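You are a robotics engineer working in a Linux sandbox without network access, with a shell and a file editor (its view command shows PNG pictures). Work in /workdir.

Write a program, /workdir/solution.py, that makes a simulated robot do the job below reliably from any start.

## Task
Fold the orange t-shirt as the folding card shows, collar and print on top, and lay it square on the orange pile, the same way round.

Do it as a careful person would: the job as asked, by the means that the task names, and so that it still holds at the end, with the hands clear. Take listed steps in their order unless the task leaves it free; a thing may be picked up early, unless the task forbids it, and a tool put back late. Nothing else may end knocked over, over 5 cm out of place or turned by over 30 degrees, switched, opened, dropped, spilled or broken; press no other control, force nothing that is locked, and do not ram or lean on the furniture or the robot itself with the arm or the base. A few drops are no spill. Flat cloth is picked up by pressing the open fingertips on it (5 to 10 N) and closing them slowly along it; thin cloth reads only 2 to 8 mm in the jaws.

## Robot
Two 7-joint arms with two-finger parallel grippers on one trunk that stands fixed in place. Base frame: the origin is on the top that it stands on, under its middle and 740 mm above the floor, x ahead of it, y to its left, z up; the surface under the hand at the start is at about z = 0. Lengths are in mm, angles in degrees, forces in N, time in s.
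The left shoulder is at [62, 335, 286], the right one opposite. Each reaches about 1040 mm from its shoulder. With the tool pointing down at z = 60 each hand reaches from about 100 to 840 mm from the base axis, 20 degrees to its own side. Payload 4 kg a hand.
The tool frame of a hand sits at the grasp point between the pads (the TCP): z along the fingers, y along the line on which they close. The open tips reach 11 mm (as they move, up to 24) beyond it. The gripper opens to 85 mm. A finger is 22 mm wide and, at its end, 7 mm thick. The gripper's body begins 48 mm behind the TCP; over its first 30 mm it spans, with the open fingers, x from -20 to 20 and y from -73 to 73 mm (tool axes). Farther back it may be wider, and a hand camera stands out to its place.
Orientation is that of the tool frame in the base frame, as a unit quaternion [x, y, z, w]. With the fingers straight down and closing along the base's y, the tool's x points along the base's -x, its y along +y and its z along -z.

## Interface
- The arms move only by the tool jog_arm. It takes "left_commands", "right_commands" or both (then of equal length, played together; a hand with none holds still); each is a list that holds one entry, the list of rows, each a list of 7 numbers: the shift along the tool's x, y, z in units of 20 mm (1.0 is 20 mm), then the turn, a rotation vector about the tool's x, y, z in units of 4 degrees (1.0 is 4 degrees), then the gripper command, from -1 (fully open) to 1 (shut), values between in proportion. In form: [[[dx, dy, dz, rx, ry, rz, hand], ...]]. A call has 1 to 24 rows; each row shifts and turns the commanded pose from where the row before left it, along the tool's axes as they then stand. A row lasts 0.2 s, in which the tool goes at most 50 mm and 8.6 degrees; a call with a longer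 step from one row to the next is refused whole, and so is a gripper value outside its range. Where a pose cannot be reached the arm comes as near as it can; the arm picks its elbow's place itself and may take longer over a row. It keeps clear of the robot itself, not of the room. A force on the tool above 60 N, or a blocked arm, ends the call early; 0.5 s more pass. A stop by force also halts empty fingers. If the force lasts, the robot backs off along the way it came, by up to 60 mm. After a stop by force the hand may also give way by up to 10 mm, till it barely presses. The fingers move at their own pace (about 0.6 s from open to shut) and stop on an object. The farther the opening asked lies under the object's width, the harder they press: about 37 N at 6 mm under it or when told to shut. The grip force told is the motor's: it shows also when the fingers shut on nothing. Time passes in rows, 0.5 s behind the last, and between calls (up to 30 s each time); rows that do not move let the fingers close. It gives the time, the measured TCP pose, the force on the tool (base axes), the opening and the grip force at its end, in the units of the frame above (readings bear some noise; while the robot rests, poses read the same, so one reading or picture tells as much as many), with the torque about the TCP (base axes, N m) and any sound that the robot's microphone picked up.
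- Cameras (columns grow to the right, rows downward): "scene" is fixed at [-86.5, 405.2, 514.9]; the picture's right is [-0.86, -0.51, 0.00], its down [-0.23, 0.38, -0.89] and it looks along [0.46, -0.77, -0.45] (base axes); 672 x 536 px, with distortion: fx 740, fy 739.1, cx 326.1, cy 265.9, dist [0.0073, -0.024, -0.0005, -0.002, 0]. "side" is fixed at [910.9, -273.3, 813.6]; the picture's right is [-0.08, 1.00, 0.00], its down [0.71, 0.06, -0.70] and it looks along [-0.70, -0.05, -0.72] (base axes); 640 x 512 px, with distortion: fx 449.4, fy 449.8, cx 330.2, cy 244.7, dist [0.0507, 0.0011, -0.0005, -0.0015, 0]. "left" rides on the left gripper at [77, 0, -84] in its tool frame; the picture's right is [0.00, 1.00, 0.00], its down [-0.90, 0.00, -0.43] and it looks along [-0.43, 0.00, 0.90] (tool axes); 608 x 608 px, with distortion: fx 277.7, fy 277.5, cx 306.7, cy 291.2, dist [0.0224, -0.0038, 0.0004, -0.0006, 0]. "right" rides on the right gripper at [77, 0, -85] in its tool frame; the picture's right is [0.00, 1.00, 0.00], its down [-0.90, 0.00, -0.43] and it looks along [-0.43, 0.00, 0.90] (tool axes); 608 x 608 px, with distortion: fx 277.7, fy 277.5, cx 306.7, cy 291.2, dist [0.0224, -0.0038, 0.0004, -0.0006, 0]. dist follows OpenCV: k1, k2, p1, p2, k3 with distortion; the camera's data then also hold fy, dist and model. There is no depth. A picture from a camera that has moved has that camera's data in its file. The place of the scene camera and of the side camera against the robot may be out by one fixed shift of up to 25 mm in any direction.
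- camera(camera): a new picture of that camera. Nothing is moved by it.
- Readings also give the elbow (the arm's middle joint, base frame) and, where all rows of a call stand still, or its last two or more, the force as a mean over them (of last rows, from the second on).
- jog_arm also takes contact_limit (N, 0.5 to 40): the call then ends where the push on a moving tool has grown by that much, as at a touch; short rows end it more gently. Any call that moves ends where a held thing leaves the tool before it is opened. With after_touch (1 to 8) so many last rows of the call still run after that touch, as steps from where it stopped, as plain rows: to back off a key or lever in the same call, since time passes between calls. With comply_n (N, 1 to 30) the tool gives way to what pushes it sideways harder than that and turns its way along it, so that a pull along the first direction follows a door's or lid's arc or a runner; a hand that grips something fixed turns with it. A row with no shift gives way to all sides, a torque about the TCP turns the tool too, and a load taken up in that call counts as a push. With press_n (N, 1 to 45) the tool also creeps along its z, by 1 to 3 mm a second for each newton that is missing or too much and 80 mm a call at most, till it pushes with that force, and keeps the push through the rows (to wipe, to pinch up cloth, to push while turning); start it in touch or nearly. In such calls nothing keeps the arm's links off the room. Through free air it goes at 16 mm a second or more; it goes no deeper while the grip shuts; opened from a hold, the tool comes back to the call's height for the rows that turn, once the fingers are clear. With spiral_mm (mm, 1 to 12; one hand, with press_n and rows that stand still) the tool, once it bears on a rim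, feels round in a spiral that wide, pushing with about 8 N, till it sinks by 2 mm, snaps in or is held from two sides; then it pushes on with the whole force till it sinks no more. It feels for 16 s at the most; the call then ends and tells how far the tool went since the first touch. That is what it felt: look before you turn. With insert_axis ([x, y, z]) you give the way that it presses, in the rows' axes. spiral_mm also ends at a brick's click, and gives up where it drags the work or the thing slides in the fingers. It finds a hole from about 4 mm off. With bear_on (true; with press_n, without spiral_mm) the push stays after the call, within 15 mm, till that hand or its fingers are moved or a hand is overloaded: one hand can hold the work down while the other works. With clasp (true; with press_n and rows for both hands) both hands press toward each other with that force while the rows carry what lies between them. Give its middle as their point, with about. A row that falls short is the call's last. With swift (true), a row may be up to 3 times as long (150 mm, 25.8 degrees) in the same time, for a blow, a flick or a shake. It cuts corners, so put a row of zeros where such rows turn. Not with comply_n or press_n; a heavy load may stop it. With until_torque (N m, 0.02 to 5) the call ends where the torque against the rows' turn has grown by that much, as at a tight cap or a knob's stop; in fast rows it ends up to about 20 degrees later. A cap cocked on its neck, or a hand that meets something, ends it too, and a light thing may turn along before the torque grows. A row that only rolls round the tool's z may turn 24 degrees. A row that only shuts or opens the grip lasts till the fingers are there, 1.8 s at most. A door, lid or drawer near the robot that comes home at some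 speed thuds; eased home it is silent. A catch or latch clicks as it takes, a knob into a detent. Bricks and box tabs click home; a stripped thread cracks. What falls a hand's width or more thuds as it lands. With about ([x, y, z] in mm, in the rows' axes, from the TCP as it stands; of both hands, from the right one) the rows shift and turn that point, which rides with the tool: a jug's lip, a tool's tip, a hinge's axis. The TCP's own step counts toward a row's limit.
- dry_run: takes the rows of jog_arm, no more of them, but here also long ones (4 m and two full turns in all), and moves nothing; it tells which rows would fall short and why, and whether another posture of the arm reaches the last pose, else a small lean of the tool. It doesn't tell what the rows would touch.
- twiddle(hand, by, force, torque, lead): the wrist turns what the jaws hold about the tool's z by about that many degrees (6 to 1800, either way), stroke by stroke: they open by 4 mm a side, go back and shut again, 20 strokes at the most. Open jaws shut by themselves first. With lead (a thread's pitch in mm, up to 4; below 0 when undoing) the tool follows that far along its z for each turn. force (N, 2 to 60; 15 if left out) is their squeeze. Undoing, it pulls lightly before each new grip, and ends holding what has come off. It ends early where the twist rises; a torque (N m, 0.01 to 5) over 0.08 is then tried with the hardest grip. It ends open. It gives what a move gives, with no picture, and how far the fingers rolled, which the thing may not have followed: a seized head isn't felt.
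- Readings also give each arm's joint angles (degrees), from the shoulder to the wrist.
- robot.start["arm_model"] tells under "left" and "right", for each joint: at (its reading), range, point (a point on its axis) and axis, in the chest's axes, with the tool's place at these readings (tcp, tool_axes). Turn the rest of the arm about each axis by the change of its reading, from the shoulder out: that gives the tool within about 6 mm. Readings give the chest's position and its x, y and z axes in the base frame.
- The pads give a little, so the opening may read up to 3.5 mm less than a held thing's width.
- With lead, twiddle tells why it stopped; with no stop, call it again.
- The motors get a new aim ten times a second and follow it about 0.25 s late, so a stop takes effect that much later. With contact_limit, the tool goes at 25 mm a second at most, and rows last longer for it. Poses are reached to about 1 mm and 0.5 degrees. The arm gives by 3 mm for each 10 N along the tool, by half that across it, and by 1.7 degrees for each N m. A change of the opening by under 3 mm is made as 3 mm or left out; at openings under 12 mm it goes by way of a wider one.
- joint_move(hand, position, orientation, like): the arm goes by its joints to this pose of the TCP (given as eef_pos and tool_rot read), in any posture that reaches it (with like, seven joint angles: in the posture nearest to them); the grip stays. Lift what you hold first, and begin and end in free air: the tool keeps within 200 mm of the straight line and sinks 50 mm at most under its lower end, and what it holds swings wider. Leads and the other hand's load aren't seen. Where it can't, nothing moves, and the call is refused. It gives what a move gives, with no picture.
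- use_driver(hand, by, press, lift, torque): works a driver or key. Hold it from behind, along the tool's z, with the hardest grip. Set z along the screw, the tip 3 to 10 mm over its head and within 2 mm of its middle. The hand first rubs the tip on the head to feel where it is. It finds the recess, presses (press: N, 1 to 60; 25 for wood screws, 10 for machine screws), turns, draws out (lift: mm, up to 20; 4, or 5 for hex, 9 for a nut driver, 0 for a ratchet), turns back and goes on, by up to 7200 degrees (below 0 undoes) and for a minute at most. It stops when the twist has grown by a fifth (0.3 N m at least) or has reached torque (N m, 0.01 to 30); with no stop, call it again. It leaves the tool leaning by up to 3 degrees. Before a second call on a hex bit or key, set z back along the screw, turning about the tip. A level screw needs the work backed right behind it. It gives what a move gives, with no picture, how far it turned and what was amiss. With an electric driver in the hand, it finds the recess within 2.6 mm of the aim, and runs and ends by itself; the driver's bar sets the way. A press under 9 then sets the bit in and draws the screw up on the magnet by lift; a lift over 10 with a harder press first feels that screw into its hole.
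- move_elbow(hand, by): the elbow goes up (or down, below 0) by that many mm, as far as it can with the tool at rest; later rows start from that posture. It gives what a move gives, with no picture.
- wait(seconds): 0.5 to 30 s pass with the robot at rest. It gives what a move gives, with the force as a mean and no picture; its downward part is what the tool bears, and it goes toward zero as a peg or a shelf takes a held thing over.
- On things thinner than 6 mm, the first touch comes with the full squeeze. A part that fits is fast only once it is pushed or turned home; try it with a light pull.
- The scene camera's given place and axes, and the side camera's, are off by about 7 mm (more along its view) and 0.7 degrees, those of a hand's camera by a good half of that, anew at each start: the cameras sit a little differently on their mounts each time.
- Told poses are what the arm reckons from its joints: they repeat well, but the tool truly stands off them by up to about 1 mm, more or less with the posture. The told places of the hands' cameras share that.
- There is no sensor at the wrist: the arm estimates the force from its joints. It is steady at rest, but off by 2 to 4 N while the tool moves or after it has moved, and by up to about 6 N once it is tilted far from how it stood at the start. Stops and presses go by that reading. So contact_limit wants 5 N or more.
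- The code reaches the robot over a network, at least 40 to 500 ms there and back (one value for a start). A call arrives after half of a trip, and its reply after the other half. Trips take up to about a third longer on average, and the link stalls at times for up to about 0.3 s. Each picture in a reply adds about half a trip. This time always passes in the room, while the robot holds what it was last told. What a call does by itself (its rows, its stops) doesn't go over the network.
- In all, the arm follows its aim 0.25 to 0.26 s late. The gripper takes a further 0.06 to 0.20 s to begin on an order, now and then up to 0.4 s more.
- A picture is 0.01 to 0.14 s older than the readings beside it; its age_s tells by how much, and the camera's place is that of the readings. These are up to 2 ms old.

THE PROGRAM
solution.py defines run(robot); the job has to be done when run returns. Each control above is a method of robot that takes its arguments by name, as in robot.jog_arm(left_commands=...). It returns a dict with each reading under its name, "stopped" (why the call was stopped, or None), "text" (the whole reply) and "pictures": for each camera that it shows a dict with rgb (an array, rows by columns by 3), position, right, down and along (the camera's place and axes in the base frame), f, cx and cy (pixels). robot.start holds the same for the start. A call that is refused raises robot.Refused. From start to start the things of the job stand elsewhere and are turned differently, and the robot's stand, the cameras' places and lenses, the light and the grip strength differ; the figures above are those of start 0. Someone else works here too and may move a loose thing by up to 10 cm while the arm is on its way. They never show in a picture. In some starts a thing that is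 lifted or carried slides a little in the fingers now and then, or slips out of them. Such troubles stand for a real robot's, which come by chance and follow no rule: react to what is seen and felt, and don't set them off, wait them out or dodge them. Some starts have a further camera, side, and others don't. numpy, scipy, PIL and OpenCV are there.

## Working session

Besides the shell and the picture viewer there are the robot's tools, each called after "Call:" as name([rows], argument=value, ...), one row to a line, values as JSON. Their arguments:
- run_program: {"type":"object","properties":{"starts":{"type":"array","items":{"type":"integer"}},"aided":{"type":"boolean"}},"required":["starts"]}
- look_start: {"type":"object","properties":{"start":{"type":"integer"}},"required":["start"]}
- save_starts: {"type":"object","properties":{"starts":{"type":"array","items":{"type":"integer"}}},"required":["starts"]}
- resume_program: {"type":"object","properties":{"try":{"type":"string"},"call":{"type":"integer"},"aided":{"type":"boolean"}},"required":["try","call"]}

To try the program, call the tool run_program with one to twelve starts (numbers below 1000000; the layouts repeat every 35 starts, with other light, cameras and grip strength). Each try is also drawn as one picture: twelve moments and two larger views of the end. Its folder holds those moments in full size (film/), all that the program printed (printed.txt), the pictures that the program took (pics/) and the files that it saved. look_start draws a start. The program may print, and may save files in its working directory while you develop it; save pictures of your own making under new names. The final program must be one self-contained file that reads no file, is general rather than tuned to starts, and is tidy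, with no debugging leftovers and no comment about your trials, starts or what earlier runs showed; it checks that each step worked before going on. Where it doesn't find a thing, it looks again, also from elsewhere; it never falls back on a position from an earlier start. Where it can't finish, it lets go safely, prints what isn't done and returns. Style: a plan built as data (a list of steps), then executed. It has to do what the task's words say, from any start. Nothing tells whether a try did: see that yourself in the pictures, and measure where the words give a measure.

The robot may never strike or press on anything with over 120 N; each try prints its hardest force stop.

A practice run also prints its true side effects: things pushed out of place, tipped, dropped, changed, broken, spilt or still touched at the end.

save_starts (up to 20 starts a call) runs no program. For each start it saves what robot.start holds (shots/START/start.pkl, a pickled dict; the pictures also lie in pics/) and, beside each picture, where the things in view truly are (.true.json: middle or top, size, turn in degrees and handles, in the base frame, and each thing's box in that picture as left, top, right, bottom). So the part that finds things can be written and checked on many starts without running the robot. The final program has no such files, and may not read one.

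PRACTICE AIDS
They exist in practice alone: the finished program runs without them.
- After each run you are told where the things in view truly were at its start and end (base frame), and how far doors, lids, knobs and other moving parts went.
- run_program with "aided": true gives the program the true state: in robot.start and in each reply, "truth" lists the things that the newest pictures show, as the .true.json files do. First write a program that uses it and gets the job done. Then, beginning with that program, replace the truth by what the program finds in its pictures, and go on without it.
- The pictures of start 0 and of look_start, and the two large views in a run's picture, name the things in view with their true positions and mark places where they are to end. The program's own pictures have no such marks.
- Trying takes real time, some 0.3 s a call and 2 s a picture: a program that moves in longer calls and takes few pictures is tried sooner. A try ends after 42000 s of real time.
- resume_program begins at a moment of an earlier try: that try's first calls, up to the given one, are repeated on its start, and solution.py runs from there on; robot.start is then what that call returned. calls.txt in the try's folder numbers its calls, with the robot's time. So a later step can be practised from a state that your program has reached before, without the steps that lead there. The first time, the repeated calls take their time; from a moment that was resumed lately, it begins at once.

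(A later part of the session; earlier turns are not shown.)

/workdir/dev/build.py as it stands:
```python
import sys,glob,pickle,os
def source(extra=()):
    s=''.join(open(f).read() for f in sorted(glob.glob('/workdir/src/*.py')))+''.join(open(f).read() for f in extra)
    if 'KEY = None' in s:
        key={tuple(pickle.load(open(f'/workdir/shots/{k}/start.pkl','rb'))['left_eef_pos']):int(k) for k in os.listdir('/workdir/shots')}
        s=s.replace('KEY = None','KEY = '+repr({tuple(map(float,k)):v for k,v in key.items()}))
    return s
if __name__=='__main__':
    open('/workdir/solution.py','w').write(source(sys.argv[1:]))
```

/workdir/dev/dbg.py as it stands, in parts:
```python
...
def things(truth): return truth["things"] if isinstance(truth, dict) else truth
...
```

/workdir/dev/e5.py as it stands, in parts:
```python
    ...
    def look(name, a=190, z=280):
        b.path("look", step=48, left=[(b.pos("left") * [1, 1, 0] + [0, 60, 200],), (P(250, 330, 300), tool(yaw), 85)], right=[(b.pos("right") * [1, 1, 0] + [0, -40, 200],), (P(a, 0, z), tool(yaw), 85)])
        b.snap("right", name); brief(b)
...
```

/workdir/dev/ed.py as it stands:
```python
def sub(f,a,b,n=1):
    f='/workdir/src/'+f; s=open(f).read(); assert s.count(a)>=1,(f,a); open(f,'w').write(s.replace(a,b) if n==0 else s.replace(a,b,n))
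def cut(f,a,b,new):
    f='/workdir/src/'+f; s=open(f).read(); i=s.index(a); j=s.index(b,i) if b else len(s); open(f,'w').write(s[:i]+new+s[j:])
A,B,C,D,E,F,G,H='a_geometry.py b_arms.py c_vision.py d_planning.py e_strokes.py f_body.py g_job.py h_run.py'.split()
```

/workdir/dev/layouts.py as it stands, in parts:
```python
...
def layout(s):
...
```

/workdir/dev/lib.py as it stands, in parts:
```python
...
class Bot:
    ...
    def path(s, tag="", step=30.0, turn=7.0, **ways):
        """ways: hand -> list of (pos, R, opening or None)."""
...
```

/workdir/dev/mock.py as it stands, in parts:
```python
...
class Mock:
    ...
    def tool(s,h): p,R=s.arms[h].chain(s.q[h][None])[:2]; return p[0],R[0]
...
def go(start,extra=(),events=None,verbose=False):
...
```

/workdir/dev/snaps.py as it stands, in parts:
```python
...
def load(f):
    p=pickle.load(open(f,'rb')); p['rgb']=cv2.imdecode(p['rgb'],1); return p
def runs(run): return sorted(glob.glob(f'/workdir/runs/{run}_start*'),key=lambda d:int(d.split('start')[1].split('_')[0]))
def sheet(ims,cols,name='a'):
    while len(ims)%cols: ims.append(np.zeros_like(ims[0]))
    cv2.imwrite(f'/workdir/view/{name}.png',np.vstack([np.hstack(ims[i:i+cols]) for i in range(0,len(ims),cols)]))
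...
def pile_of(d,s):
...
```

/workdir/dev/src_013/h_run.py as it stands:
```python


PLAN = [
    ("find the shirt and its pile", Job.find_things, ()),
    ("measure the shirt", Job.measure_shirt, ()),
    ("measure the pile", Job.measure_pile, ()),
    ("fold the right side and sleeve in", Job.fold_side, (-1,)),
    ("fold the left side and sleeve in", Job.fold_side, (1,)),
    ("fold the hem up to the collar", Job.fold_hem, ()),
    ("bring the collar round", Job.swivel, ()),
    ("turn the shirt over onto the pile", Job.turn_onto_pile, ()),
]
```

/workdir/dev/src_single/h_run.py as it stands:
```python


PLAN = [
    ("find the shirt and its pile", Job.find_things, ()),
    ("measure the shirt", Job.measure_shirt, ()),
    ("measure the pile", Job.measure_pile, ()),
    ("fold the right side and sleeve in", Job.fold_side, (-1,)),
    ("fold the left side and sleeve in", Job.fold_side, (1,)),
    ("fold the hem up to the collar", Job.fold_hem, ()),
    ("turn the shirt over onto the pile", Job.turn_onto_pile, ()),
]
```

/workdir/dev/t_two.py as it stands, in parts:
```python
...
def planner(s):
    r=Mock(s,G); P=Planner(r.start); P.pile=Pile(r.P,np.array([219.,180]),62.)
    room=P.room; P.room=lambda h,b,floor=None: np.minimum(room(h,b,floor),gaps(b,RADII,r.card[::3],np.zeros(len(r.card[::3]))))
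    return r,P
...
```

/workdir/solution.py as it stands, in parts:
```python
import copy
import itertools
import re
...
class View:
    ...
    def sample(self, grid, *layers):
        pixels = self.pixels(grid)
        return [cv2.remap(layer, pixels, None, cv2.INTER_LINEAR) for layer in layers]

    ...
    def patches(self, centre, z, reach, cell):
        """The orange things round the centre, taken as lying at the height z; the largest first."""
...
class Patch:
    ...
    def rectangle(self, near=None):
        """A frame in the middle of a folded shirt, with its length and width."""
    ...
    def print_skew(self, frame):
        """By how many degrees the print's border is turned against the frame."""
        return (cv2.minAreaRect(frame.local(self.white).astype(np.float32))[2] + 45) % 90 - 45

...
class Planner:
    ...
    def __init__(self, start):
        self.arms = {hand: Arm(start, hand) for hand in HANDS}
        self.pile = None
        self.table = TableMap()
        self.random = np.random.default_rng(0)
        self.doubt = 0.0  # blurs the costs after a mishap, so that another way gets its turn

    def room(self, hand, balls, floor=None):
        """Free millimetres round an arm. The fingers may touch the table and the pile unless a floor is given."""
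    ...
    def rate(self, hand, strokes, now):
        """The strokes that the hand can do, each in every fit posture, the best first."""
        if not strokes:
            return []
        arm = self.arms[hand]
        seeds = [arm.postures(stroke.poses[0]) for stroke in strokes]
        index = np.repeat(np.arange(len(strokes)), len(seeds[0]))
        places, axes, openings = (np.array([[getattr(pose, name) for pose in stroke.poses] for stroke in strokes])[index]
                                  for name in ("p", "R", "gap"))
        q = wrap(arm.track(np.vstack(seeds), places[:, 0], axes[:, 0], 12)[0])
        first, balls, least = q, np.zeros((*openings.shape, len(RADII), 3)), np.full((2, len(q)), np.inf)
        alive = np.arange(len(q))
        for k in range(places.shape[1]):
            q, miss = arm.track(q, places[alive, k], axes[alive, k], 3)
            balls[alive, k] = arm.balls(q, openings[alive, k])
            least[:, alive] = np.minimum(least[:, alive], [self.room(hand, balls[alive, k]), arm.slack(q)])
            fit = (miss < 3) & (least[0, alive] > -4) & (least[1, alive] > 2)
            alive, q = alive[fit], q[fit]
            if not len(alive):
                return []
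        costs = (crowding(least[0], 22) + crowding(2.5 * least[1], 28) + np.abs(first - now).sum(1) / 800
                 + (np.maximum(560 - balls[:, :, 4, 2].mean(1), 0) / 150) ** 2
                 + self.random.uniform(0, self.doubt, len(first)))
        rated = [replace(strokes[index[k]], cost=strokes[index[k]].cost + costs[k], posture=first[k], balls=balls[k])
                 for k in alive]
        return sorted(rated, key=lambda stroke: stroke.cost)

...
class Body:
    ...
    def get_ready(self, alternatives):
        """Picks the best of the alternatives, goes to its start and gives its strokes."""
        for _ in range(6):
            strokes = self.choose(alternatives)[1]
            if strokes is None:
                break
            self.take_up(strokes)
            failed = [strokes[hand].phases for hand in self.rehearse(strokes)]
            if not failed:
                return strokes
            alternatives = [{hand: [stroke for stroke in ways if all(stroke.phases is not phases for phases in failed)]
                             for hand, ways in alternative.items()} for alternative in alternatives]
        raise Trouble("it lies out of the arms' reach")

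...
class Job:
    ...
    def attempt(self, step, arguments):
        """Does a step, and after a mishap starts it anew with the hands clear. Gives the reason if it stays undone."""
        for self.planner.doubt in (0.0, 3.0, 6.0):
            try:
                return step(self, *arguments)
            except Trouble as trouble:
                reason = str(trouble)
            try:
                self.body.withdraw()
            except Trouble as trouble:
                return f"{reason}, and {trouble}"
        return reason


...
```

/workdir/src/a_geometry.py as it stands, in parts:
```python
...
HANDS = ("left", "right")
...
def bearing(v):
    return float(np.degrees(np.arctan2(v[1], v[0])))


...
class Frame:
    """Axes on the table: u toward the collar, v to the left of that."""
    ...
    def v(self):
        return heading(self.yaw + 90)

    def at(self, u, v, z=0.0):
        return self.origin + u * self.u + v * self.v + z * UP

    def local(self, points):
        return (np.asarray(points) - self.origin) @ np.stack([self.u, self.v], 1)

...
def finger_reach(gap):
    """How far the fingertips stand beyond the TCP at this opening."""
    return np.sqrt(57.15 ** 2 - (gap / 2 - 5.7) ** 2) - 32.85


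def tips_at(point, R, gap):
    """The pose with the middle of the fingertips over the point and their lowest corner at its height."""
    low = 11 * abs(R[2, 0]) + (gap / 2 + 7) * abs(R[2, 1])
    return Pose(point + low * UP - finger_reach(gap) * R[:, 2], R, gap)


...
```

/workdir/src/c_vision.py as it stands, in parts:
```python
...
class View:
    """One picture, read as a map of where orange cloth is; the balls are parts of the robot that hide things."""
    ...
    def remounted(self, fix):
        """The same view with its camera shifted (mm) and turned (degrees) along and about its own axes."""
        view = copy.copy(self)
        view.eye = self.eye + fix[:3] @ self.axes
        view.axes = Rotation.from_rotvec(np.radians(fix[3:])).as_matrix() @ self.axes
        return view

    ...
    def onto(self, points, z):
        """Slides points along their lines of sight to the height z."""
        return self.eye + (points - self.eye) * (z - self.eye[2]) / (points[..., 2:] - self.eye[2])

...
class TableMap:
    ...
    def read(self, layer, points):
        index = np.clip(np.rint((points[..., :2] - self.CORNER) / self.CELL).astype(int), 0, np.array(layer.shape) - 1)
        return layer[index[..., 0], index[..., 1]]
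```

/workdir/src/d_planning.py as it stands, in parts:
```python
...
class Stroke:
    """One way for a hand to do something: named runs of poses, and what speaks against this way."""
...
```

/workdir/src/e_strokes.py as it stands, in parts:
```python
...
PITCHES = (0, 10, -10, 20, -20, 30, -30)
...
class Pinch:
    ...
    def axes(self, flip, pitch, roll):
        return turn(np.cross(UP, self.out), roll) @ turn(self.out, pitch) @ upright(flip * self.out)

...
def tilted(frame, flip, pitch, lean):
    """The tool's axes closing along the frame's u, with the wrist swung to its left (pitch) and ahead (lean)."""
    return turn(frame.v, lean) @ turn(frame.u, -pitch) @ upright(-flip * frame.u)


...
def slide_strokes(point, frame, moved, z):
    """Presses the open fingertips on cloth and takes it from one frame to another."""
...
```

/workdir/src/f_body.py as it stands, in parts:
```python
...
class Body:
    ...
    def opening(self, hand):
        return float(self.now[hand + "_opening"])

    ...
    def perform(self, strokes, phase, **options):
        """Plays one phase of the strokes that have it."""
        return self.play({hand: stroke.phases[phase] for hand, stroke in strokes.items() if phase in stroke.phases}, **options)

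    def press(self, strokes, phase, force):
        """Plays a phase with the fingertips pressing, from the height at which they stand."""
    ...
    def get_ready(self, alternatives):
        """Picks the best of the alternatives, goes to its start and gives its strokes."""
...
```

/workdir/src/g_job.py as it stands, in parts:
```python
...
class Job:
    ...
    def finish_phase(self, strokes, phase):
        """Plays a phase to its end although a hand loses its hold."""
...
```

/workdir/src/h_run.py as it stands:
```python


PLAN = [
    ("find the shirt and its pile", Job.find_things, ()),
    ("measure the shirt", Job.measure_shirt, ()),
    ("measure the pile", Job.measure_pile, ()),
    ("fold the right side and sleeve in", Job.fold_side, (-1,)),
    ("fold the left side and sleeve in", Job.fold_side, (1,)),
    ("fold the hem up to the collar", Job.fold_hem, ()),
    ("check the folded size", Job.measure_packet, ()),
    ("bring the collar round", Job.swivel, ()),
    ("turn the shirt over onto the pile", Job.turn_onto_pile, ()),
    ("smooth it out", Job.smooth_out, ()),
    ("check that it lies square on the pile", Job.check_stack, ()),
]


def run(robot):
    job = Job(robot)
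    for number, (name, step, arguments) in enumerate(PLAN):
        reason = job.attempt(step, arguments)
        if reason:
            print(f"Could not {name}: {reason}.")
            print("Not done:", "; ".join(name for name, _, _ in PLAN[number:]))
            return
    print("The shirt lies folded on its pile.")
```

```bash
cd /workdir; grep -n "def \|^    (\"" dev/src_013/g_job.py dev/src_019/g_job.py dev/src_019/h_run.py | grep -i "squar\|nudg\|straight\|align\|stack\|smooth\|pat" ; grep -n -i "nudge\|square_up\|straighten" dev/x*.py | head; cat dev/relay.py | head -30; cat dev/x5.py | head -40; cat dev/snaps.py | head -40
```

```text
dev/src_013/g_job.py:10:def is_printed(patch):
dev/src_013/g_job.py:14:def is_plain(patch):
dev/src_013/g_job.py:18:def is_spread(patch):
dev/src_019/g_job.py:11:def is_any(patch):
dev/src_019/g_job.py:15:def is_printed(patch):
dev/src_019/g_job.py:19:def is_plain(patch):
dev/src_019/g_job.py:23:def is_spread(patch):
dev/src_019/g_job.py:91:    def look_at_stack(self):
dev/src_019/g_job.py:364:    def smooth(self, u, v, way):
dev/src_019/g_job.py:381:    def smooth_out(self):
dev/src_019/g_job.py:388:    def check_stack(self):
dev/src_019/h_run.py:13:    ("smooth it out", Job.smooth_out, ()),
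dev/src_019/h_run.py:14:    ("check that it lies square on the pile", Job.check_stack, ()),
"""usage: relay.py trydir script 'dict(...)': builds a solution.py that resumes a try at its poise; prints the call."""
import sys,re,pickle,ast; sys.path.insert(0,'/workdir/dev')
import build,numpy as np
d='/workdir/runs/'+sys.argv[1]; log=open(d+'/log.txt').read(); s=int(d.split('start')[1].split('_')[0])
est=[l for l in log.splitlines() if 'EST turn_onto_pile' in l][-1]
m=re.search(r"\) ([\d.]+) ([\d.]+) \{.*(Pile\(.*)",est); tl=re.findall(r"\((-?1, -?\d+, -?\d+, -?\d+, \d+)\)",log)[-2:]
call=[int(re.match(r"\[(\d+)",l)[1]) for l in log.splitlines() if 'finish_phase<carry' in l][-1]
st=pickle.load(open(f'/workdir/shots/{s%35}/start.pkl','rb'))
head=f"\narray=np.array\nRES=dict(length={m[1]},width={m[2]},pile={m[3]},tilts=[({tl[0]}),({tl[1]})],model={ {k:st[k] for k in ('arm_model','chest axes','chest position')} })\nV={sys.argv[3]}\n"
open('/workdir/solution.py','w').write(build.source(['/workdir/dev/dbg.py'])+head+open('/workdir/dev/'+sys.argv[2]).read()); print('call',call,tl)
def peek(job, tag):
    TAG[0] = tag; b = job.body; b.call("camera", camera="scene"); P = job.planner.pile.frame; r = lambda x: str(np.round(x).astype(int).tolist()).replace(' ', '')
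    if not any("neck" in t for t in things(b.truth or [])): b.call("camera", camera="right")
    for t in things(b.truth):
        if "neck" in t:
            c = P.local(np.array(t['corners'])); c = c[np.lexsort((c[:, 1], c[:, 0] > np.mean(c[:, 0])))]; o = np.array(t['own_corners'])
            print(tag, 'top', int(t['top_z']), 'mid', r(P.local(np.array(t['centre']))), 'corn', r(c), 'hem', r(P.local(o[:2])), 'neck', r(P.local(np.array(t['neck']))), 'Fz', [b.now[h + "_force"][2] for h in HANDS])
def run(robot):
    robot.start.update(RES["model"]); globals().update(V.get("set", {})); job = Job(robot); b = job.body; b.asked = dict(left=0.0, right=0.0)
    pile = job.planner.pile = RES["pile"]; job.length, job.width = RES["length"], RES["width"]; f = pile.frame
    st = {h: lay_stroke(pile, job.length, s * (job.width / 2 - SHOULDER_INSET), t) for h, s, t in zip(HANDS, (1, -1), V.get("tilts", RES["tilts"]))}
    print(V, "top %.1f" % pile.top)
    b.perform(st, "lay")
    if V.get("see"): peek(job, "lay")
    if "off" in V:
        for s in st.values():
            last = s.phases["lay"][-1]; tip = last.p + finger_reach(0) * last.R[:, 2]; tip[2] = pile.top
            s.phases["off"] = [last, replace(last, gap=V.get("ease", 18.0))] + [tips_at(tip + du * f.u + h * UP, last.R, g) for du, h, g in V["off"]] + s.phases["off"][-2:]
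    job.finish_phase(st, "off"); peek(job, "off")
    if "brush" in V:
        u0, u1 = V["brush"][0][0], V["brush"][-1][0]
        job.touch_up(pile_strokes(pile, 0, V.get("bgap", 50.0), {"down": [(u0, 130), (u0, 80), V["brush"][0]], "off": V["brush"][1:] + [(u1, 60), (u1, 130)]})); peek(job, "brush")
    TAG[0] = "check_stack"; job.look(pile.frame, pile.size / 2 + 40, pile.top + 14, is_any)
import sys; sys.path.insert(0,'/workdir/dev')
from geo import *
def load(f):
    p=pickle.load(open(f,'rb')); p['rgb']=cv2.imdecode(p['rgb'],1); return p
def runs(run): return sorted(glob.glob(f'/workdir/runs/{run}_start*'),key=lambda d:int(d.split('start')[1].split('_')[0]))
def sheet(ims,cols,name='a'):
    while len(ims)%cols: ims.append(np.zeros_like(ims[0]))
    cv2.imwrite(f'/workdir/view/{name}.png',np.vstack([np.hstack(ims[i:i+cols]) for i in range(0,len(ims),cols)]))
if __name__=='__main__':
    run,cols=sys.argv[1],int(sys.argv[2]); ims=[]
    for d in runs(run):
        for pat in sys.argv[3:]:
            fs=sorted(glob.glob(f'{d}/v*_{pat}*.pkl'))
            im=load(fs[0])['rgb'][:400,:,::-1].copy() if fs else np.zeros((400,608,3),np.uint8)
            cv2.putText(im,d.split('start')[1]+' '+pat,(5,20),0,0.7,(0,255,0),2); ims.append(im)
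    sheet(ims,cols)
def pile_of(d,s):
    from layouts import layout
    for f in sorted(glob.glob(d+'/v*.pkl'))[::-1]:
        t=pickle.load(open(f,'rb'))['truth']; t=t['things'] if isinstance(t,dict) else t
        for x in t or []:
            if x['name'].startswith('folded') and x['centre'][2]>45: return np.array(x['centre'])*[1,1,0],x['yaw']+90
    L=layout(s)['pile']
    if L: return L
    p=pickle.load(open(sorted(glob.glob(d+'/v*.pkl'))[-1],'rb'))['pile']; return p[0],p[1]
```

```bash
cd /workdir; export OMP_NUM_THREADS=1; python3 dev/res.py 025 end | grep tops | cut -c1-200; grep "TRUTH end" runs/025_start72/log.txt | cut -c1-900; grep "touch_up" runs/027_start162/log.txt | grep perform | cut -c1-200
```

```text
    tops [94] necks [95] mid [-4,0] corn [[-86,-90],[-85,89],[103,-76],[103,102]] hem [107,85] neck [96,14]
    tops [92] necks [92] mid [-7,-5] corn [[-97,-99],[-105,79],[104,-84],[98,94]] hem [98,88] neck [92,-4]
    tops [92] necks [92] mid [-9,6] corn [[-105,-77],[-104,99],[93,-80],[94,92]] hem [93,79] neck [93,0]
    tops [96] necks [106] mid [2,0] corn [[-93,-83],[-96,81],[106,-82],[103,96]] hem [107,85] neck [106,3]
    tops [92] necks [87] mid [-16,1] corn [[-109,-96],[-116,91],[95,-80],[78,102]] hem [77,78] neck [87,-2]
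    tops [91] necks [93] mid [-12,2] corn [[-103,-96],[-114,81],[93,-85],[91,100]] hem [85,86] neck [93,21]
    tops [98] necks [97] mid [-11,6] corn [[-103,-84],[-97,96],[95,-85],[89,93]] hem [91,97] neck [98,12]
    tops [93] necks [82] mid [-18,1] corn [[-103,-100],[-119,86],[96,-73],[78,102]] hem [75,76] neck [82,4]
    tops [100] necks [98] mid [0,4] corn [[-101,-78],[-85,95],[107,-85],[107,84]] hem [105,106] neck [99,-5]
    tops [92] necks [90] mid [-14,5] corn [[-103,-82],[-111,92],[96,-74],[85,96]] hem [87,82] neck [91,7]
    tops [99] necks [83] mid [-12,0] corn [[-103,-91],[-95,87],[98,-87],[98,88]] hem [90,83] neck [84,20]
    tops [98] necks [91] mid [-3,-1] corn [[-90,-96],[-94,81],[109,-71],[96,95]] hem [102,103] neck [92,-1]
  TRUTH end {'centre': [152.0, -532.0, 73.0], 'corners': [[269.0, -447.0, 70.0], [65.0, -437.0, 67.0], [52.0, -614.0, 75.0], [253.0, -624.0, 69.0]], 'top_z': 92.0, 'own_corners': [[262.0, -498.0, 72.0], [245.0, -557.0, 77.0], [184.0, -483.0, 72.0], [169.0, -582.0, 77.0]], 'lies_open': 0.26, 'neck': [251.0, -543.0, 75.0]}
[116] jog play<perform<touch_up (40s) t=320.0  | r [ 183.3 -328.9   85.6] F[-0.6 -0.6  5.7] o85.1 g0.8 j[-26  41 -54 137  35  56 -37] 
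[121] jog play<perform<touch_up (54s) t=327.2 STOP stopped in row 4 (right hand): the force on the tool changed by as much as was asked; the commanded pose now lies on the row's line, as far along as 
[126] jog play<perform<touch_up (30s) t=334.0  | r [ 224.8 -336.9   86.7] F[-0.3  0.   5.9] o85.1 g1.2 j[-28  43 -53 130  35  62 -32] 
[131] jog play<perform<touch_up (27s) t=342.1 STOP stopped in row 4 (right hand): the force on the tool changed by as much as was asked; the commanded pose now lies on the row's line, as far along as 
```

```bash
cd /workdir; export OMP_NUM_THREADS=1; cat dev/ext.py | head -20; cat > dev/box.py <<'EOF'
import sys; sys.path.insert(0,'/workdir/dev')
from layouts import *
from snaps import *
import build; exec(build.source()); np.set_printoptions(suppress=True,legacy='1.25')
for d in runs(sys.argv[1]):
    s=int(d.split('start')[1].split('_')[0]); P=Frame(*pile_of(d,s)); p=load(sorted(glob.glob(d+'/v*_check_stack_right.pkl'))[-1])
    t=p['truth']; t=t['things'] if isinstance(t,dict) else t; v=View(p,np.zeros((0,4))).remounted(p['mount'])
    ang=(bearing(v.axes[0])-P.yaw+45)%90-45; out=[]
    for x in t:
        if 'neck' in x or x['name'].startswith('folded') and x['centre'][2]>45:
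            l,tp,r,b=x['box']; px=np.array([[l,(tp+b)/2],[r,(tp+b)/2],[(l+r)/2,tp],[(l+r)/2,b]]); rays=np.c_[(px-v.middle)/v.focal,np.ones(4)]@v.axes
            q=P.local(v.onto(v.eye+rays,74 if 'neck' in x else 62)); out.append((x['name'][:6],q.min(0).round(),q.max(0).round(),np.ptp(q,axis=0).round()))
    print(s,'ang %.0f'%ang,*out)
EOF
python3 dev/box.py 025 | sed 's/array//g'
```

```text
import sys; sys.path.insert(0,'/workdir/dev')
from layouts import *
from snaps import *
# usage: run cols starts|all size tag_cam[#k][@z] ... : outside-camera crops round the pile
run,cols,st,half=sys.argv[1],int(sys.argv[2]),sys.argv[3],float(sys.argv[4]); ims=[]; N=330
for d in runs(run):
    s=int(d.split('start')[1].split('_')[0]); L=layout(s)
    if st!='all' and str(s) not in st.split(','): continue
    for pat in sys.argv[5:]:
        pat,*z=pat.split('@'); pat,*k=pat.split('#'); fs=sorted(glob.glob(f'{d}/v*_{pat}.pkl')); im=np.zeros((N,N,3),np.uint8)
        if fs:
            p=load(fs[int(k[0]) if k else -1]); c=L['pile'][0]+[0,0,float(z[0]) if z else 150]
            if p.get('tool') is not None: im=cv2.resize(p['rgb'][...,::-1],(N,N),interpolation=cv2.INTER_AREA)
            else:
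                if p.get('focus') is not None: c=p['focus']
                x,y=project(p,c); r=half*p['f']/np.linalg.norm(c-p['position']); k_=N/(2*r)
                im=cv2.warpAffine(p['rgb'][...,::-1],np.array([[k_,0,N/2-k_*x],[0,k_,N/2-k_*y]]),(N,N),flags=cv2.INTER_CUBIC)
        im=(255*(im/255.)**0.8).astype(np.uint8); cv2.putText(im,f'{s} {pat}',(5,20),0,0.6,(0,200,0),2); ims.append(im)
sheet(ims,cols)Traceback (most recent call last):
  File "/workdir/dev/box.py", line 11, in <module>
    l,tp,r,b=x['box']; px=np.array([[l,(tp+b)/2],[r,(tp+b)/2],[(l+r)/2,tp],[(l+r)/2,b]]); rays=np.c_[(px-v.middle)/v.focal,np.ones(4)]@v.axes
             ~^^^^^^^
KeyError: 'box'
```

```bash
cd /workdir; export OMP_NUM_THREADS=1; tail -3 runs/027_start169/calls.txt; cat > dev/x7.py <<'EOF'
def peek(job, tag):
    TAG[0] = tag; b = job.body; pile = job.planner.pile; P = pile.frame; r = lambda x: str(np.round(x).astype(int).tolist()).replace(' ', '')
    job.look(pile.frame, pile.size / 2 + 40, pile.top + 20, is_any)
    for t in things(b.truth):
        if "neck" in t:
            c = P.local(np.array(t['corners'])); c = c[np.lexsort((c[:, 1], c[:, 0] > np.mean(c[:, 0])))]; o = np.array(t['own_corners'])
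            print(tag, 'top', int(t['top_z']), 'mid', r(P.local(np.array(t['centre']))), 'corn', r(c), 'hem', r(P.local(o[:2])), 'neck', r(P.local(np.array(t['neck']))))
def spread_strokes(pile, v, hold, g0, g1):
    strokes = []
    for flip, pitch in itertools.product((1, -1), PITCHES):
        def pose(gap, height):
            return tips_at(pile.frame.at(hold + gap / 2, v, pile.top + height), tilted(pile.frame, flip, pitch, 0), gap)
        phases = {"down": [pose(g0, h) for h in (130, 80, 40)], "touch": [pose(g0, 6)],
                  "spread": [pose(g, 6) for g in np.linspace(g0, g1, 6)], "off": [pose(g1, 60), pose(g1, 130)]}
        strokes.append(Stroke((pitch / 14) ** 2, phases))
    return strokes
def run(robot):
    robot.start.update(RES["model"]); job = Job(robot); b = job.body
    pile = job.planner.pile = RES["pile"]; print(V); peek(job, "before")
    for k, (v, hold, g0, g1, force) in enumerate(V["spreads"]):
        st = b.get_ready([{hand: spread_strokes(pile, v, hold, g0, g1)} for hand in HANDS]); h = next(h for h in HANDS if "spread" in st[h].phases)
        job.finish_phase(st, "down"); b.perform(st, "touch", step=10.0, contact_limit=5); f0 = b.now[h + "_force"]; z0 = b.pose(h).p[2] - finger_reach(b.opening(h)) - pile.top
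        s = b.press(st, "spread", force); print(h, f0, b.now[h + "_force"], "z %.0f %.0f" % (z0, b.pose(h).p[2] - finger_reach(b.opening(h)) - pile.top), b.opening(h), s); job.finish_phase(st, "off"); peek(job, f"s{k}")
EOF
python3 dev/relay.py 027_start169 x7.py 'dict(spreads=[(-60,25,50,80,5),(60,25,50,80,5)])'
```

```text
140 406.3 s jog_arm
141 408.8 s joint_move
142 409.2 s camera
call 110 ['1, 36, 30, -10, 0', '1, 0, 0, -10, 0']
```

Call:
resume_program(try="027_start169", call=143, aided=true)

```text
refused: call: 1 to 142 in that try
```

Call:
resume_program(try="027_start169", call=141, aided=true)

```text
start 169: the program ran to its end; ended at 447 s after 18 calls; force stops 0; side effects: none; picture: runs/028_start169/film.png
truly, at the start (base frame, mm): orange t-shirt middle [294.0, -39.0, 2.0], its own corners (two of the hem, then the upper outer ends) [[304.0, -324.0, 2.0], [27.0, -139.0, 2.0], [148.0, 196.0, 3.0], [568.0, -84.0, 3.0]], the middle of its top edge [407.0, 129.0, 2.0], 100% lying open; folded orange t-shirt middle [490.0, -461.0, 52.0], turned -39.0 degrees; folded orange t-shirt middle [487.0, -449.0, 31.0], turned -38.0 degrees; folded orange t-shirt middle [490.0, -458.0, 10.0], turned -40.0 degrees
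truly, at the end (base frame, mm): orange t-shirt middle [480.0, -470.0, 74.0], its own corners (two of the hem, then the upper outer ends) [[514.0, -380.0, 71.0], [560.0, -397.0, 80.0], [428.0, -420.0, 73.0], [545.0, -485.0, 76.0]], the middle of its top edge [549.0, -386.0, 77.0], 25% lying open; folded orange t-shirt middle [490.0, -461.0, 52.0], turned -39.0 degrees; tissue carton middle [184.0, 495.0, 40.0], turned -50.0 degrees; folded orange t-shirt middle [487.0, -449.0, 31.0], turned -38.0 degrees; folded orange t-shirt middle [490.0, -458.0, 10.0], turned -40.0 degrees
{'spreads': [(-60, 25, 50, 80, 5), (60, 25, 50, 80, 5)]}
before top 96 mid [-11,0] corn [[-104,-92],[-106,83],[98,-83],[85,91]] hem [[81,28],[95,-18]] neck [97,-4]
right [3.4, -0.4, 3.4] [0.9, -0.7, 0.5] z 8 7 80.5 None
s0 top 96 mid [-11,0] corn [[-104,-91],[-106,83],[97,-86],[85,91]] hem [[81,28],[95,-18]] neck [97,-4]
right [0.7, -0.7, 3.3] [0.4, 0.5, 2.0] z 7 7 80.7 None
s1 top 94 mid [-11,0] corn [[-104,-91],[-106,83],[97,-86],[83,93]] hem [[81,28],[95,-18]] neck [97,-3]
```

```bash
cd /workdir; export OMP_NUM_THREADS=1; python3 dev/tops2.py 028 3 before s0 s1; grep -A1 "perform<run" runs/028_start169/log.txt | cut -c1-400
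```

```text
[5] jog play<perform<run (12s) t=418.1  | r [ 565.7 -458.5   92.9] F[ 3.4 -0.4  3.4] o50.5 g0.4 j[-41  52 -50  87  43  62 124] 
[6] jog play<press<run (26s) t=420.3  | r [ 573.7 -447.1   84.4] F[ 0.9 -0.7  0.5] o80.5 g1.5 j[-39  53 -49  86  44  62 122] 
--
[14] jog play<perform<run (15s) t=438.0  | r [ 470.4 -385.3   92.8] F[ 0.7 -0.7  3.3] o50.5 g0.7 j[-33  37 -36 109  31  45 122] 
[15] jog play<press<run (28s) t=440.2  | r [ 478.6 -373.6   84.1] F[0.4 0.5 2. ] o80.7 g1.3 j[-29  38 -35 108  32  44 119] 
```

View /workdir/view/a.png

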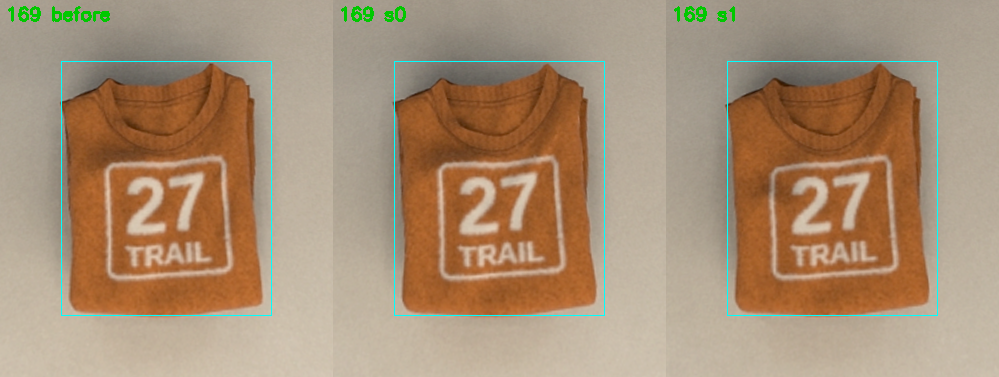

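```bash
cd /workdir; python3 dev/relay.py 027_start169 x7.py 'dict(spreads=[(60,-15,50,82,8),(-60,-15,50,82,8),(0,-70,50,82,8)])'
```

```text
call 110 ['1, 36, 30, -10, 0', '1, 0, 0, -10, 0']
```

Call:
resume_program(try="027_start169", call=141, aided=true)

```text
start 169: the program ran to its end; ended at 462 s after 25 calls; force stops 0; side effects: none; picture: runs/029_start169/film.png
truly, at the start (base frame, mm): orange t-shirt middle [294.0, -39.0, 2.0], its own corners (two of the hem, then the upper outer ends) [[304.0, -324.0, 2.0], [27.0, -139.0, 2.0], [148.0, 196.0, 3.0], [568.0, -84.0, 3.0]], the middle of its top edge [407.0, 129.0, 2.0], 100% lying open; folded orange t-shirt middle [490.0, -461.0, 52.0], turned -39.0 degrees; folded orange t-shirt middle [487.0, -449.0, 31.0], turned -38.0 degrees; folded orange t-shirt middle [490.0, -458.0, 10.0], turned -40.0 degrees
truly, at the end (base frame, mm): orange t-shirt middle [483.0, -468.0, 73.0], its own corners (two of the hem, then the upper outer ends) [[516.0, -379.0, 71.0], [561.0, -396.0, 79.0], [429.0, -416.0, 72.0], [548.0, -483.0, 76.0]], the middle of its top edge [552.0, -385.0, 76.0], 25% lying open; folded orange t-shirt middle [490.0, -461.0, 52.0], turned -39.0 degrees; tissue carton middle [184.0, 495.0, 40.0], turned -50.0 degrees; folded orange t-shirt middle [487.0, -449.0, 31.0], turned -38.0 degrees; folded orange t-shirt middle [490.0, -458.0, 10.0], turned -40.0 degrees
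{'spreads': [(60, -15, 50, 82, 8), (-60, -15, 50, 82, 8), (0, -70, 50, 82, 8)]}
before top 96 mid [-11,0] corn [[-104,-92],[-106,83],[98,-83],[85,91]] hem [[81,28],[95,-18]] neck [97,-4]
right [2.2, -0.3, 3.1] [2.0, -1.9, 4.8] z 9 8 83.2 None
s0 top 93 mid [-11,0] corn [[-104,-92],[-106,83],[98,-83],[85,91]] hem [[82,27],[95,-18]] neck [97,-4]
right [0.6, 0.1, 3.4] [-0.4, -0.7, 8.4] z 8 6 83.2 None
s1 top 92 mid [-11,0] corn [[-103,-90],[-106,83],[98,-84],[86,92]] hem [[83,28],[96,-17]] neck [98,-4]
right [1.6, 1.4, 2.7] [-1.1, -0.7, 3.3] z 7 4 83.2 None
s2 top 93 mid [-8,-1] corn [[-102,-90],[-105,82],[99,-85],[87,93]] hem [[83,28],[97,-19]] neck [100,-5]
```

```bash
cd /workdir; python3 - <<'EOF'
s=open('dev/x7.py').read(); s=s[:s.index('def spread_strokes')]+'''
def run(robot):
    robot.start.update(RES["model"]); job = Job(robot); b = job.body
    pile = job.planner.pile = RES["pile"]; print(V); peek(job, "before"); f = pile.frame
    for k, (du, dv, spin, force) in enumerate(V["moves"]):
        ways = slide_strokes(f.at(0, 0), f, Frame(f.at(du, dv), f.yaw + spin), pile.top + 7)
        st = b.get_ready([{hand: ways} for hand in HANDS]); h = next(h for h in HANDS if "along" in st[h].phases)
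        job.finish_phase(st, "down"); f0 = b.now[h + "_force"]; z0 = b.pose(h).p[2] - finger_reach(b.opening(h)) - pile.top
        s = b.press(st, "along", force); print(h, f0, b.now[h + "_force"], "z %.0f %.0f" % (z0, b.pose(h).p[2] - finger_reach(b.opening(h)) - pile.top), b.opening(h), s); job.finish_phase(st, "off"); peek(job, f"s{k}")
        print([(t["centre"], t["yaw"]) for t in things(b.truth) if t["name"].startswith("folded")])
'''
open('dev/x8.py','w').write(s)
EOF
python3 dev/relay.py 027_start169 x8.py 'dict(moves=[(10,0,-4,5),(0,15,0,5),(-10,-15,8,5)])'
```

```text
call 110 ['1, 36, 30, -10, 0', '1, 0, 0, -10, 0']
```

Call:
resume_program(try="027_start169", call=141, aided=true)

```text
start 169: the program ran to its end; ended at 453 s after 25 calls; force stops 0; side effects: none; picture: runs/030_start169/film.png
truly, at the start (base frame, mm): orange t-shirt middle [294.0, -39.0, 2.0], its own corners (two of the hem, then the upper outer ends) [[304.0, -324.0, 2.0], [27.0, -139.0, 2.0], [148.0, 196.0, 3.0], [568.0, -84.0, 3.0]], the middle of its top edge [407.0, 129.0, 2.0], 100% lying open; folded orange t-shirt middle [490.0, -461.0, 52.0], turned -39.0 degrees; folded orange t-shirt middle [487.0, -449.0, 31.0], turned -38.0 degrees; folded orange t-shirt middle [490.0, -458.0, 10.0], turned -40.0 degrees
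truly, at the end (base frame, mm): orange t-shirt middle [479.0, -470.0, 75.0], its own corners (two of the hem, then the upper outer ends) [[514.0, -379.0, 71.0], [558.0, -396.0, 79.0], [427.0, -421.0, 74.0], [543.0, -481.0, 76.0]], the middle of its top edge [543.0, -384.0, 76.0], 25% lying open; folded orange t-shirt middle [490.0, -461.0, 52.0], turned -39.0 degrees; tissue carton middle [184.0, 495.0, 40.0], turned -50.0 degrees; folded orange t-shirt middle [487.0, -449.0, 31.0], turned -38.0 degrees; folded orange t-shirt middle [490.0, -458.0, 10.0], turned -40.0 degrees
{'moves': [(10, 0, -4, 5), (0, 15, 0, 5), (-10, -15, 8, 5)]}
before top 96 mid [-11,0] corn [[-104,-92],[-106,83],[98,-83],[85,91]] hem [[81,28],[95,-18]] neck [97,-4]
right [1.9, 0.2, 1.5] [0.5, -2.4, 5.7] z 13 8 80.5 None
s0 top 94 mid [-10,0] corn [[-103,-90],[-105,82],[98,-83],[85,91]] hem [[83,28],[95,-18]] neck [99,-4]
[([490.0, -461.0, 52.0], -39.0), ([487.0, -449.0, 31.0], -38.0), ([490.0, -458.0, 10.0], -40.0)]
right [2.6, -0.2, 1.5] [3.4, -0.6, 3.5] z 12 9 80.7 None
s1 top 95 mid [-10,3] corn [[-100,-89],[-106,83],[97,-83],[86,93]] hem [[83,29],[96,-16]] neck [99,1]
[([490.0, -461.0, 52.0], -39.0), ([487.0, -449.0, 31.0], -38.0), ([490.0, -458.0, 10.0], -40.0)]
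right [2.0, 0.8, 0.6] [-0.9, 3.1, 4.4] z 12 8 80.7 None
s2 top 97 mid [-12,1] corn [[-102,-90],[-107,82],[98,-82],[84,94]] hem [[82,29],[95,-16]] neck [95,3]
[([490.0, -461.0, 52.0], -39.0), ([487.0, -449.0, 31.0], -38.0), ([490.0, -458.0, 10.0], -40.0)]
```

```bash
cd /workdir; export OMP_NUM_THREADS=1; cp -r src dev/src_027; cat > /tmp/e.py <<'EOF'
import sys; sys.path.insert(0,'/workdir/dev')
from ed import *
sub(D,'''so that another way gets its turn
''','''so that another way gets its turn
        self.balked = np.zeros((0, 3))  # where strokes began that the robot would not do
''')
sub(D,'''                 + self.random.uniform(0, self.doubt, len(first)))''','''                 + 2 * (np.linalg.norm(places[:, :1] - self.balked, axis=2) < 30).sum(1)
                 + self.random.uniform(0, self.doubt, len(first)))''')
sub(F,'''            if not failed:
                return strokes
''','''            if not failed:
                return strokes
            self.planner.balked = np.vstack([self.planner.balked, *(phases["down"][0].p for phases in failed)])
''')
sub(G,'''        for self.planner.doubt in (0.0, 3.0, 6.0):
''','''        for doubt in (0.0, 3.0, 6.0):
            self.planner.doubt = doubt
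''')
sub(A,'import copy\n','"""Folds a t-shirt as its folding card shows and lays it on its pile, collar and print on top."""\nimport copy\n')
EOF
python3 /tmp/e.py; python3 dev/build.py; python3 -m pyflakes solution.py 2>&1 | head; mkdir -p /tmp/w; cd /tmp/w; python3 - <<'EOF'
import sys; sys.path.insert(0,'/workdir/dev')
import mock, numpy as np
def dry(s,**k):
    if 'left_commands' in k and np.linalg.norm(s.tool('left')[0][:2]-[50,-128])<25:
        s.log.append('balk'); return dict(text='left hand would fall short: row 3 (short by 14.0 mm',pictures={})
    return dict(text='every row is in reach',pictures={})
mock.Mock.dry_run=dry
mock.go(29); mock.go(1)
EOF
```

```text
python3.13: No module named pyflakes
Could not check that it lies square on the pile: cloth stands out beyond the pile.
Not done: check that it lies square on the pile
29 fold2; balk; balk; balk; balk; balk; balk; slide l 50 10; fold2; fold2; slide r 28 104; laid [-2.  2.] {'arms': (10, 'joint'), 'card': (90, 'jog'), 'mast': (28, 'jog'), 'slack': (8, 'jog')} t 292 cloth 43 moves 71 pics 34 cpu 44
Could not check that it lies square on the pile: cloth stands out beyond the pile.
Not done: check that it lies square on the pile
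1 fold2; fold2; fold2; slide r 0 174; laid [-2.  2.] {'arms': (13, 'jog'), 'card': (4361, 'jog'), 'mast': (28, 'jog'), 'slack': (4, 'jog')} t 205 cloth 40 moves 42 pics 31 cpu 31
```

```bash
cd /workdir; python3 - <<'EOF'
import ast,re
s=open('solution.py').read(); t=ast.parse(s)
names={n.name for n in ast.walk(t) if isinstance(n,(ast.FunctionDef,ast.ClassDef))}|{n.id for n in ast.walk(t) if isinstance(n,ast.Name) and isinstance(n.ctx,ast.Store)}|{a.asname or a.name for n in ast.walk(t) if isinstance(n,(ast.Import,ast.ImportFrom)) for a in n.names}
print('once:',[n for n in names if len(re.findall(r'\b'+n+r'\b',s))<2]); print(len(s.splitlines()),max(map(len,s.splitlines())))
print(re.findall(r'.*(?:open\(|truth|pickle|print\().*',s))
EOF
md5sum solution.py; cat > dev/fin.py <<'EOF'
"""usage: fin.py run cols : overhead views of the last picture of each try, kept in view/"""
import sys,json; sys.path.insert(0,'/workdir/dev')
from layouts import *
from snaps import *
import build; exec(build.source())
ims=[]
for d in runs(sys.argv[1]):
    s=int(d.split('start')[1]); f=sorted(glob.glob(d+'/pics/*_right.png'))[-1]; p=json.load(open(f[:-3]+'json')); p['rgb']=cv2.imread(f)[...,::-1]
    v=View(p,np.zeros((0,4))); c,yaw=layout(s)['pile'] or (np.array([277,-407,0.]),-9.); P=Frame(c,yaw)
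    u,w=np.meshgrid(np.arange(170,-170,-.9),np.arange(150,-150,-.9),indexing='ij'); im=v.sample(P.at(u[...,None],w[...,None],78),np.ascontiguousarray(p['rgb'][...,::-1]))[0]
    im=(255*(im/255.)**0.8).astype(np.uint8); h,w=im.shape[:2]; cv2.rectangle(im,(int(w/2-94.5/.9),int(h/2-114.5/.9)),(int(w/2+94.5/.9),int(h/2+114.5/.9)),(255,255,0),1)
    cv2.putText(im,f'{s}',(5,20),0,0.6,(0,200,0),2); ims.append(im)
    q=v.patches(c,78,200,1.25)[0]; r=P.local(q.rim); print(s,'outline',np.ptp(r,axis=0).round(),'skew %.1f'%q.print_skew(P))
sheet(ims,int(sys.argv[2]),'fin'+sys.argv[1])
EOF
```

```text
once: []
1350 136
['            print(f"Could not {name}: {reason}.")', '            print("Not done:", "; ".join(name for name, _, _ in PLAN[number:]))', '    print("The shirt lies folded on its pile.")']
6fc86714ac06de9676250944eb32c991  solution.py
```

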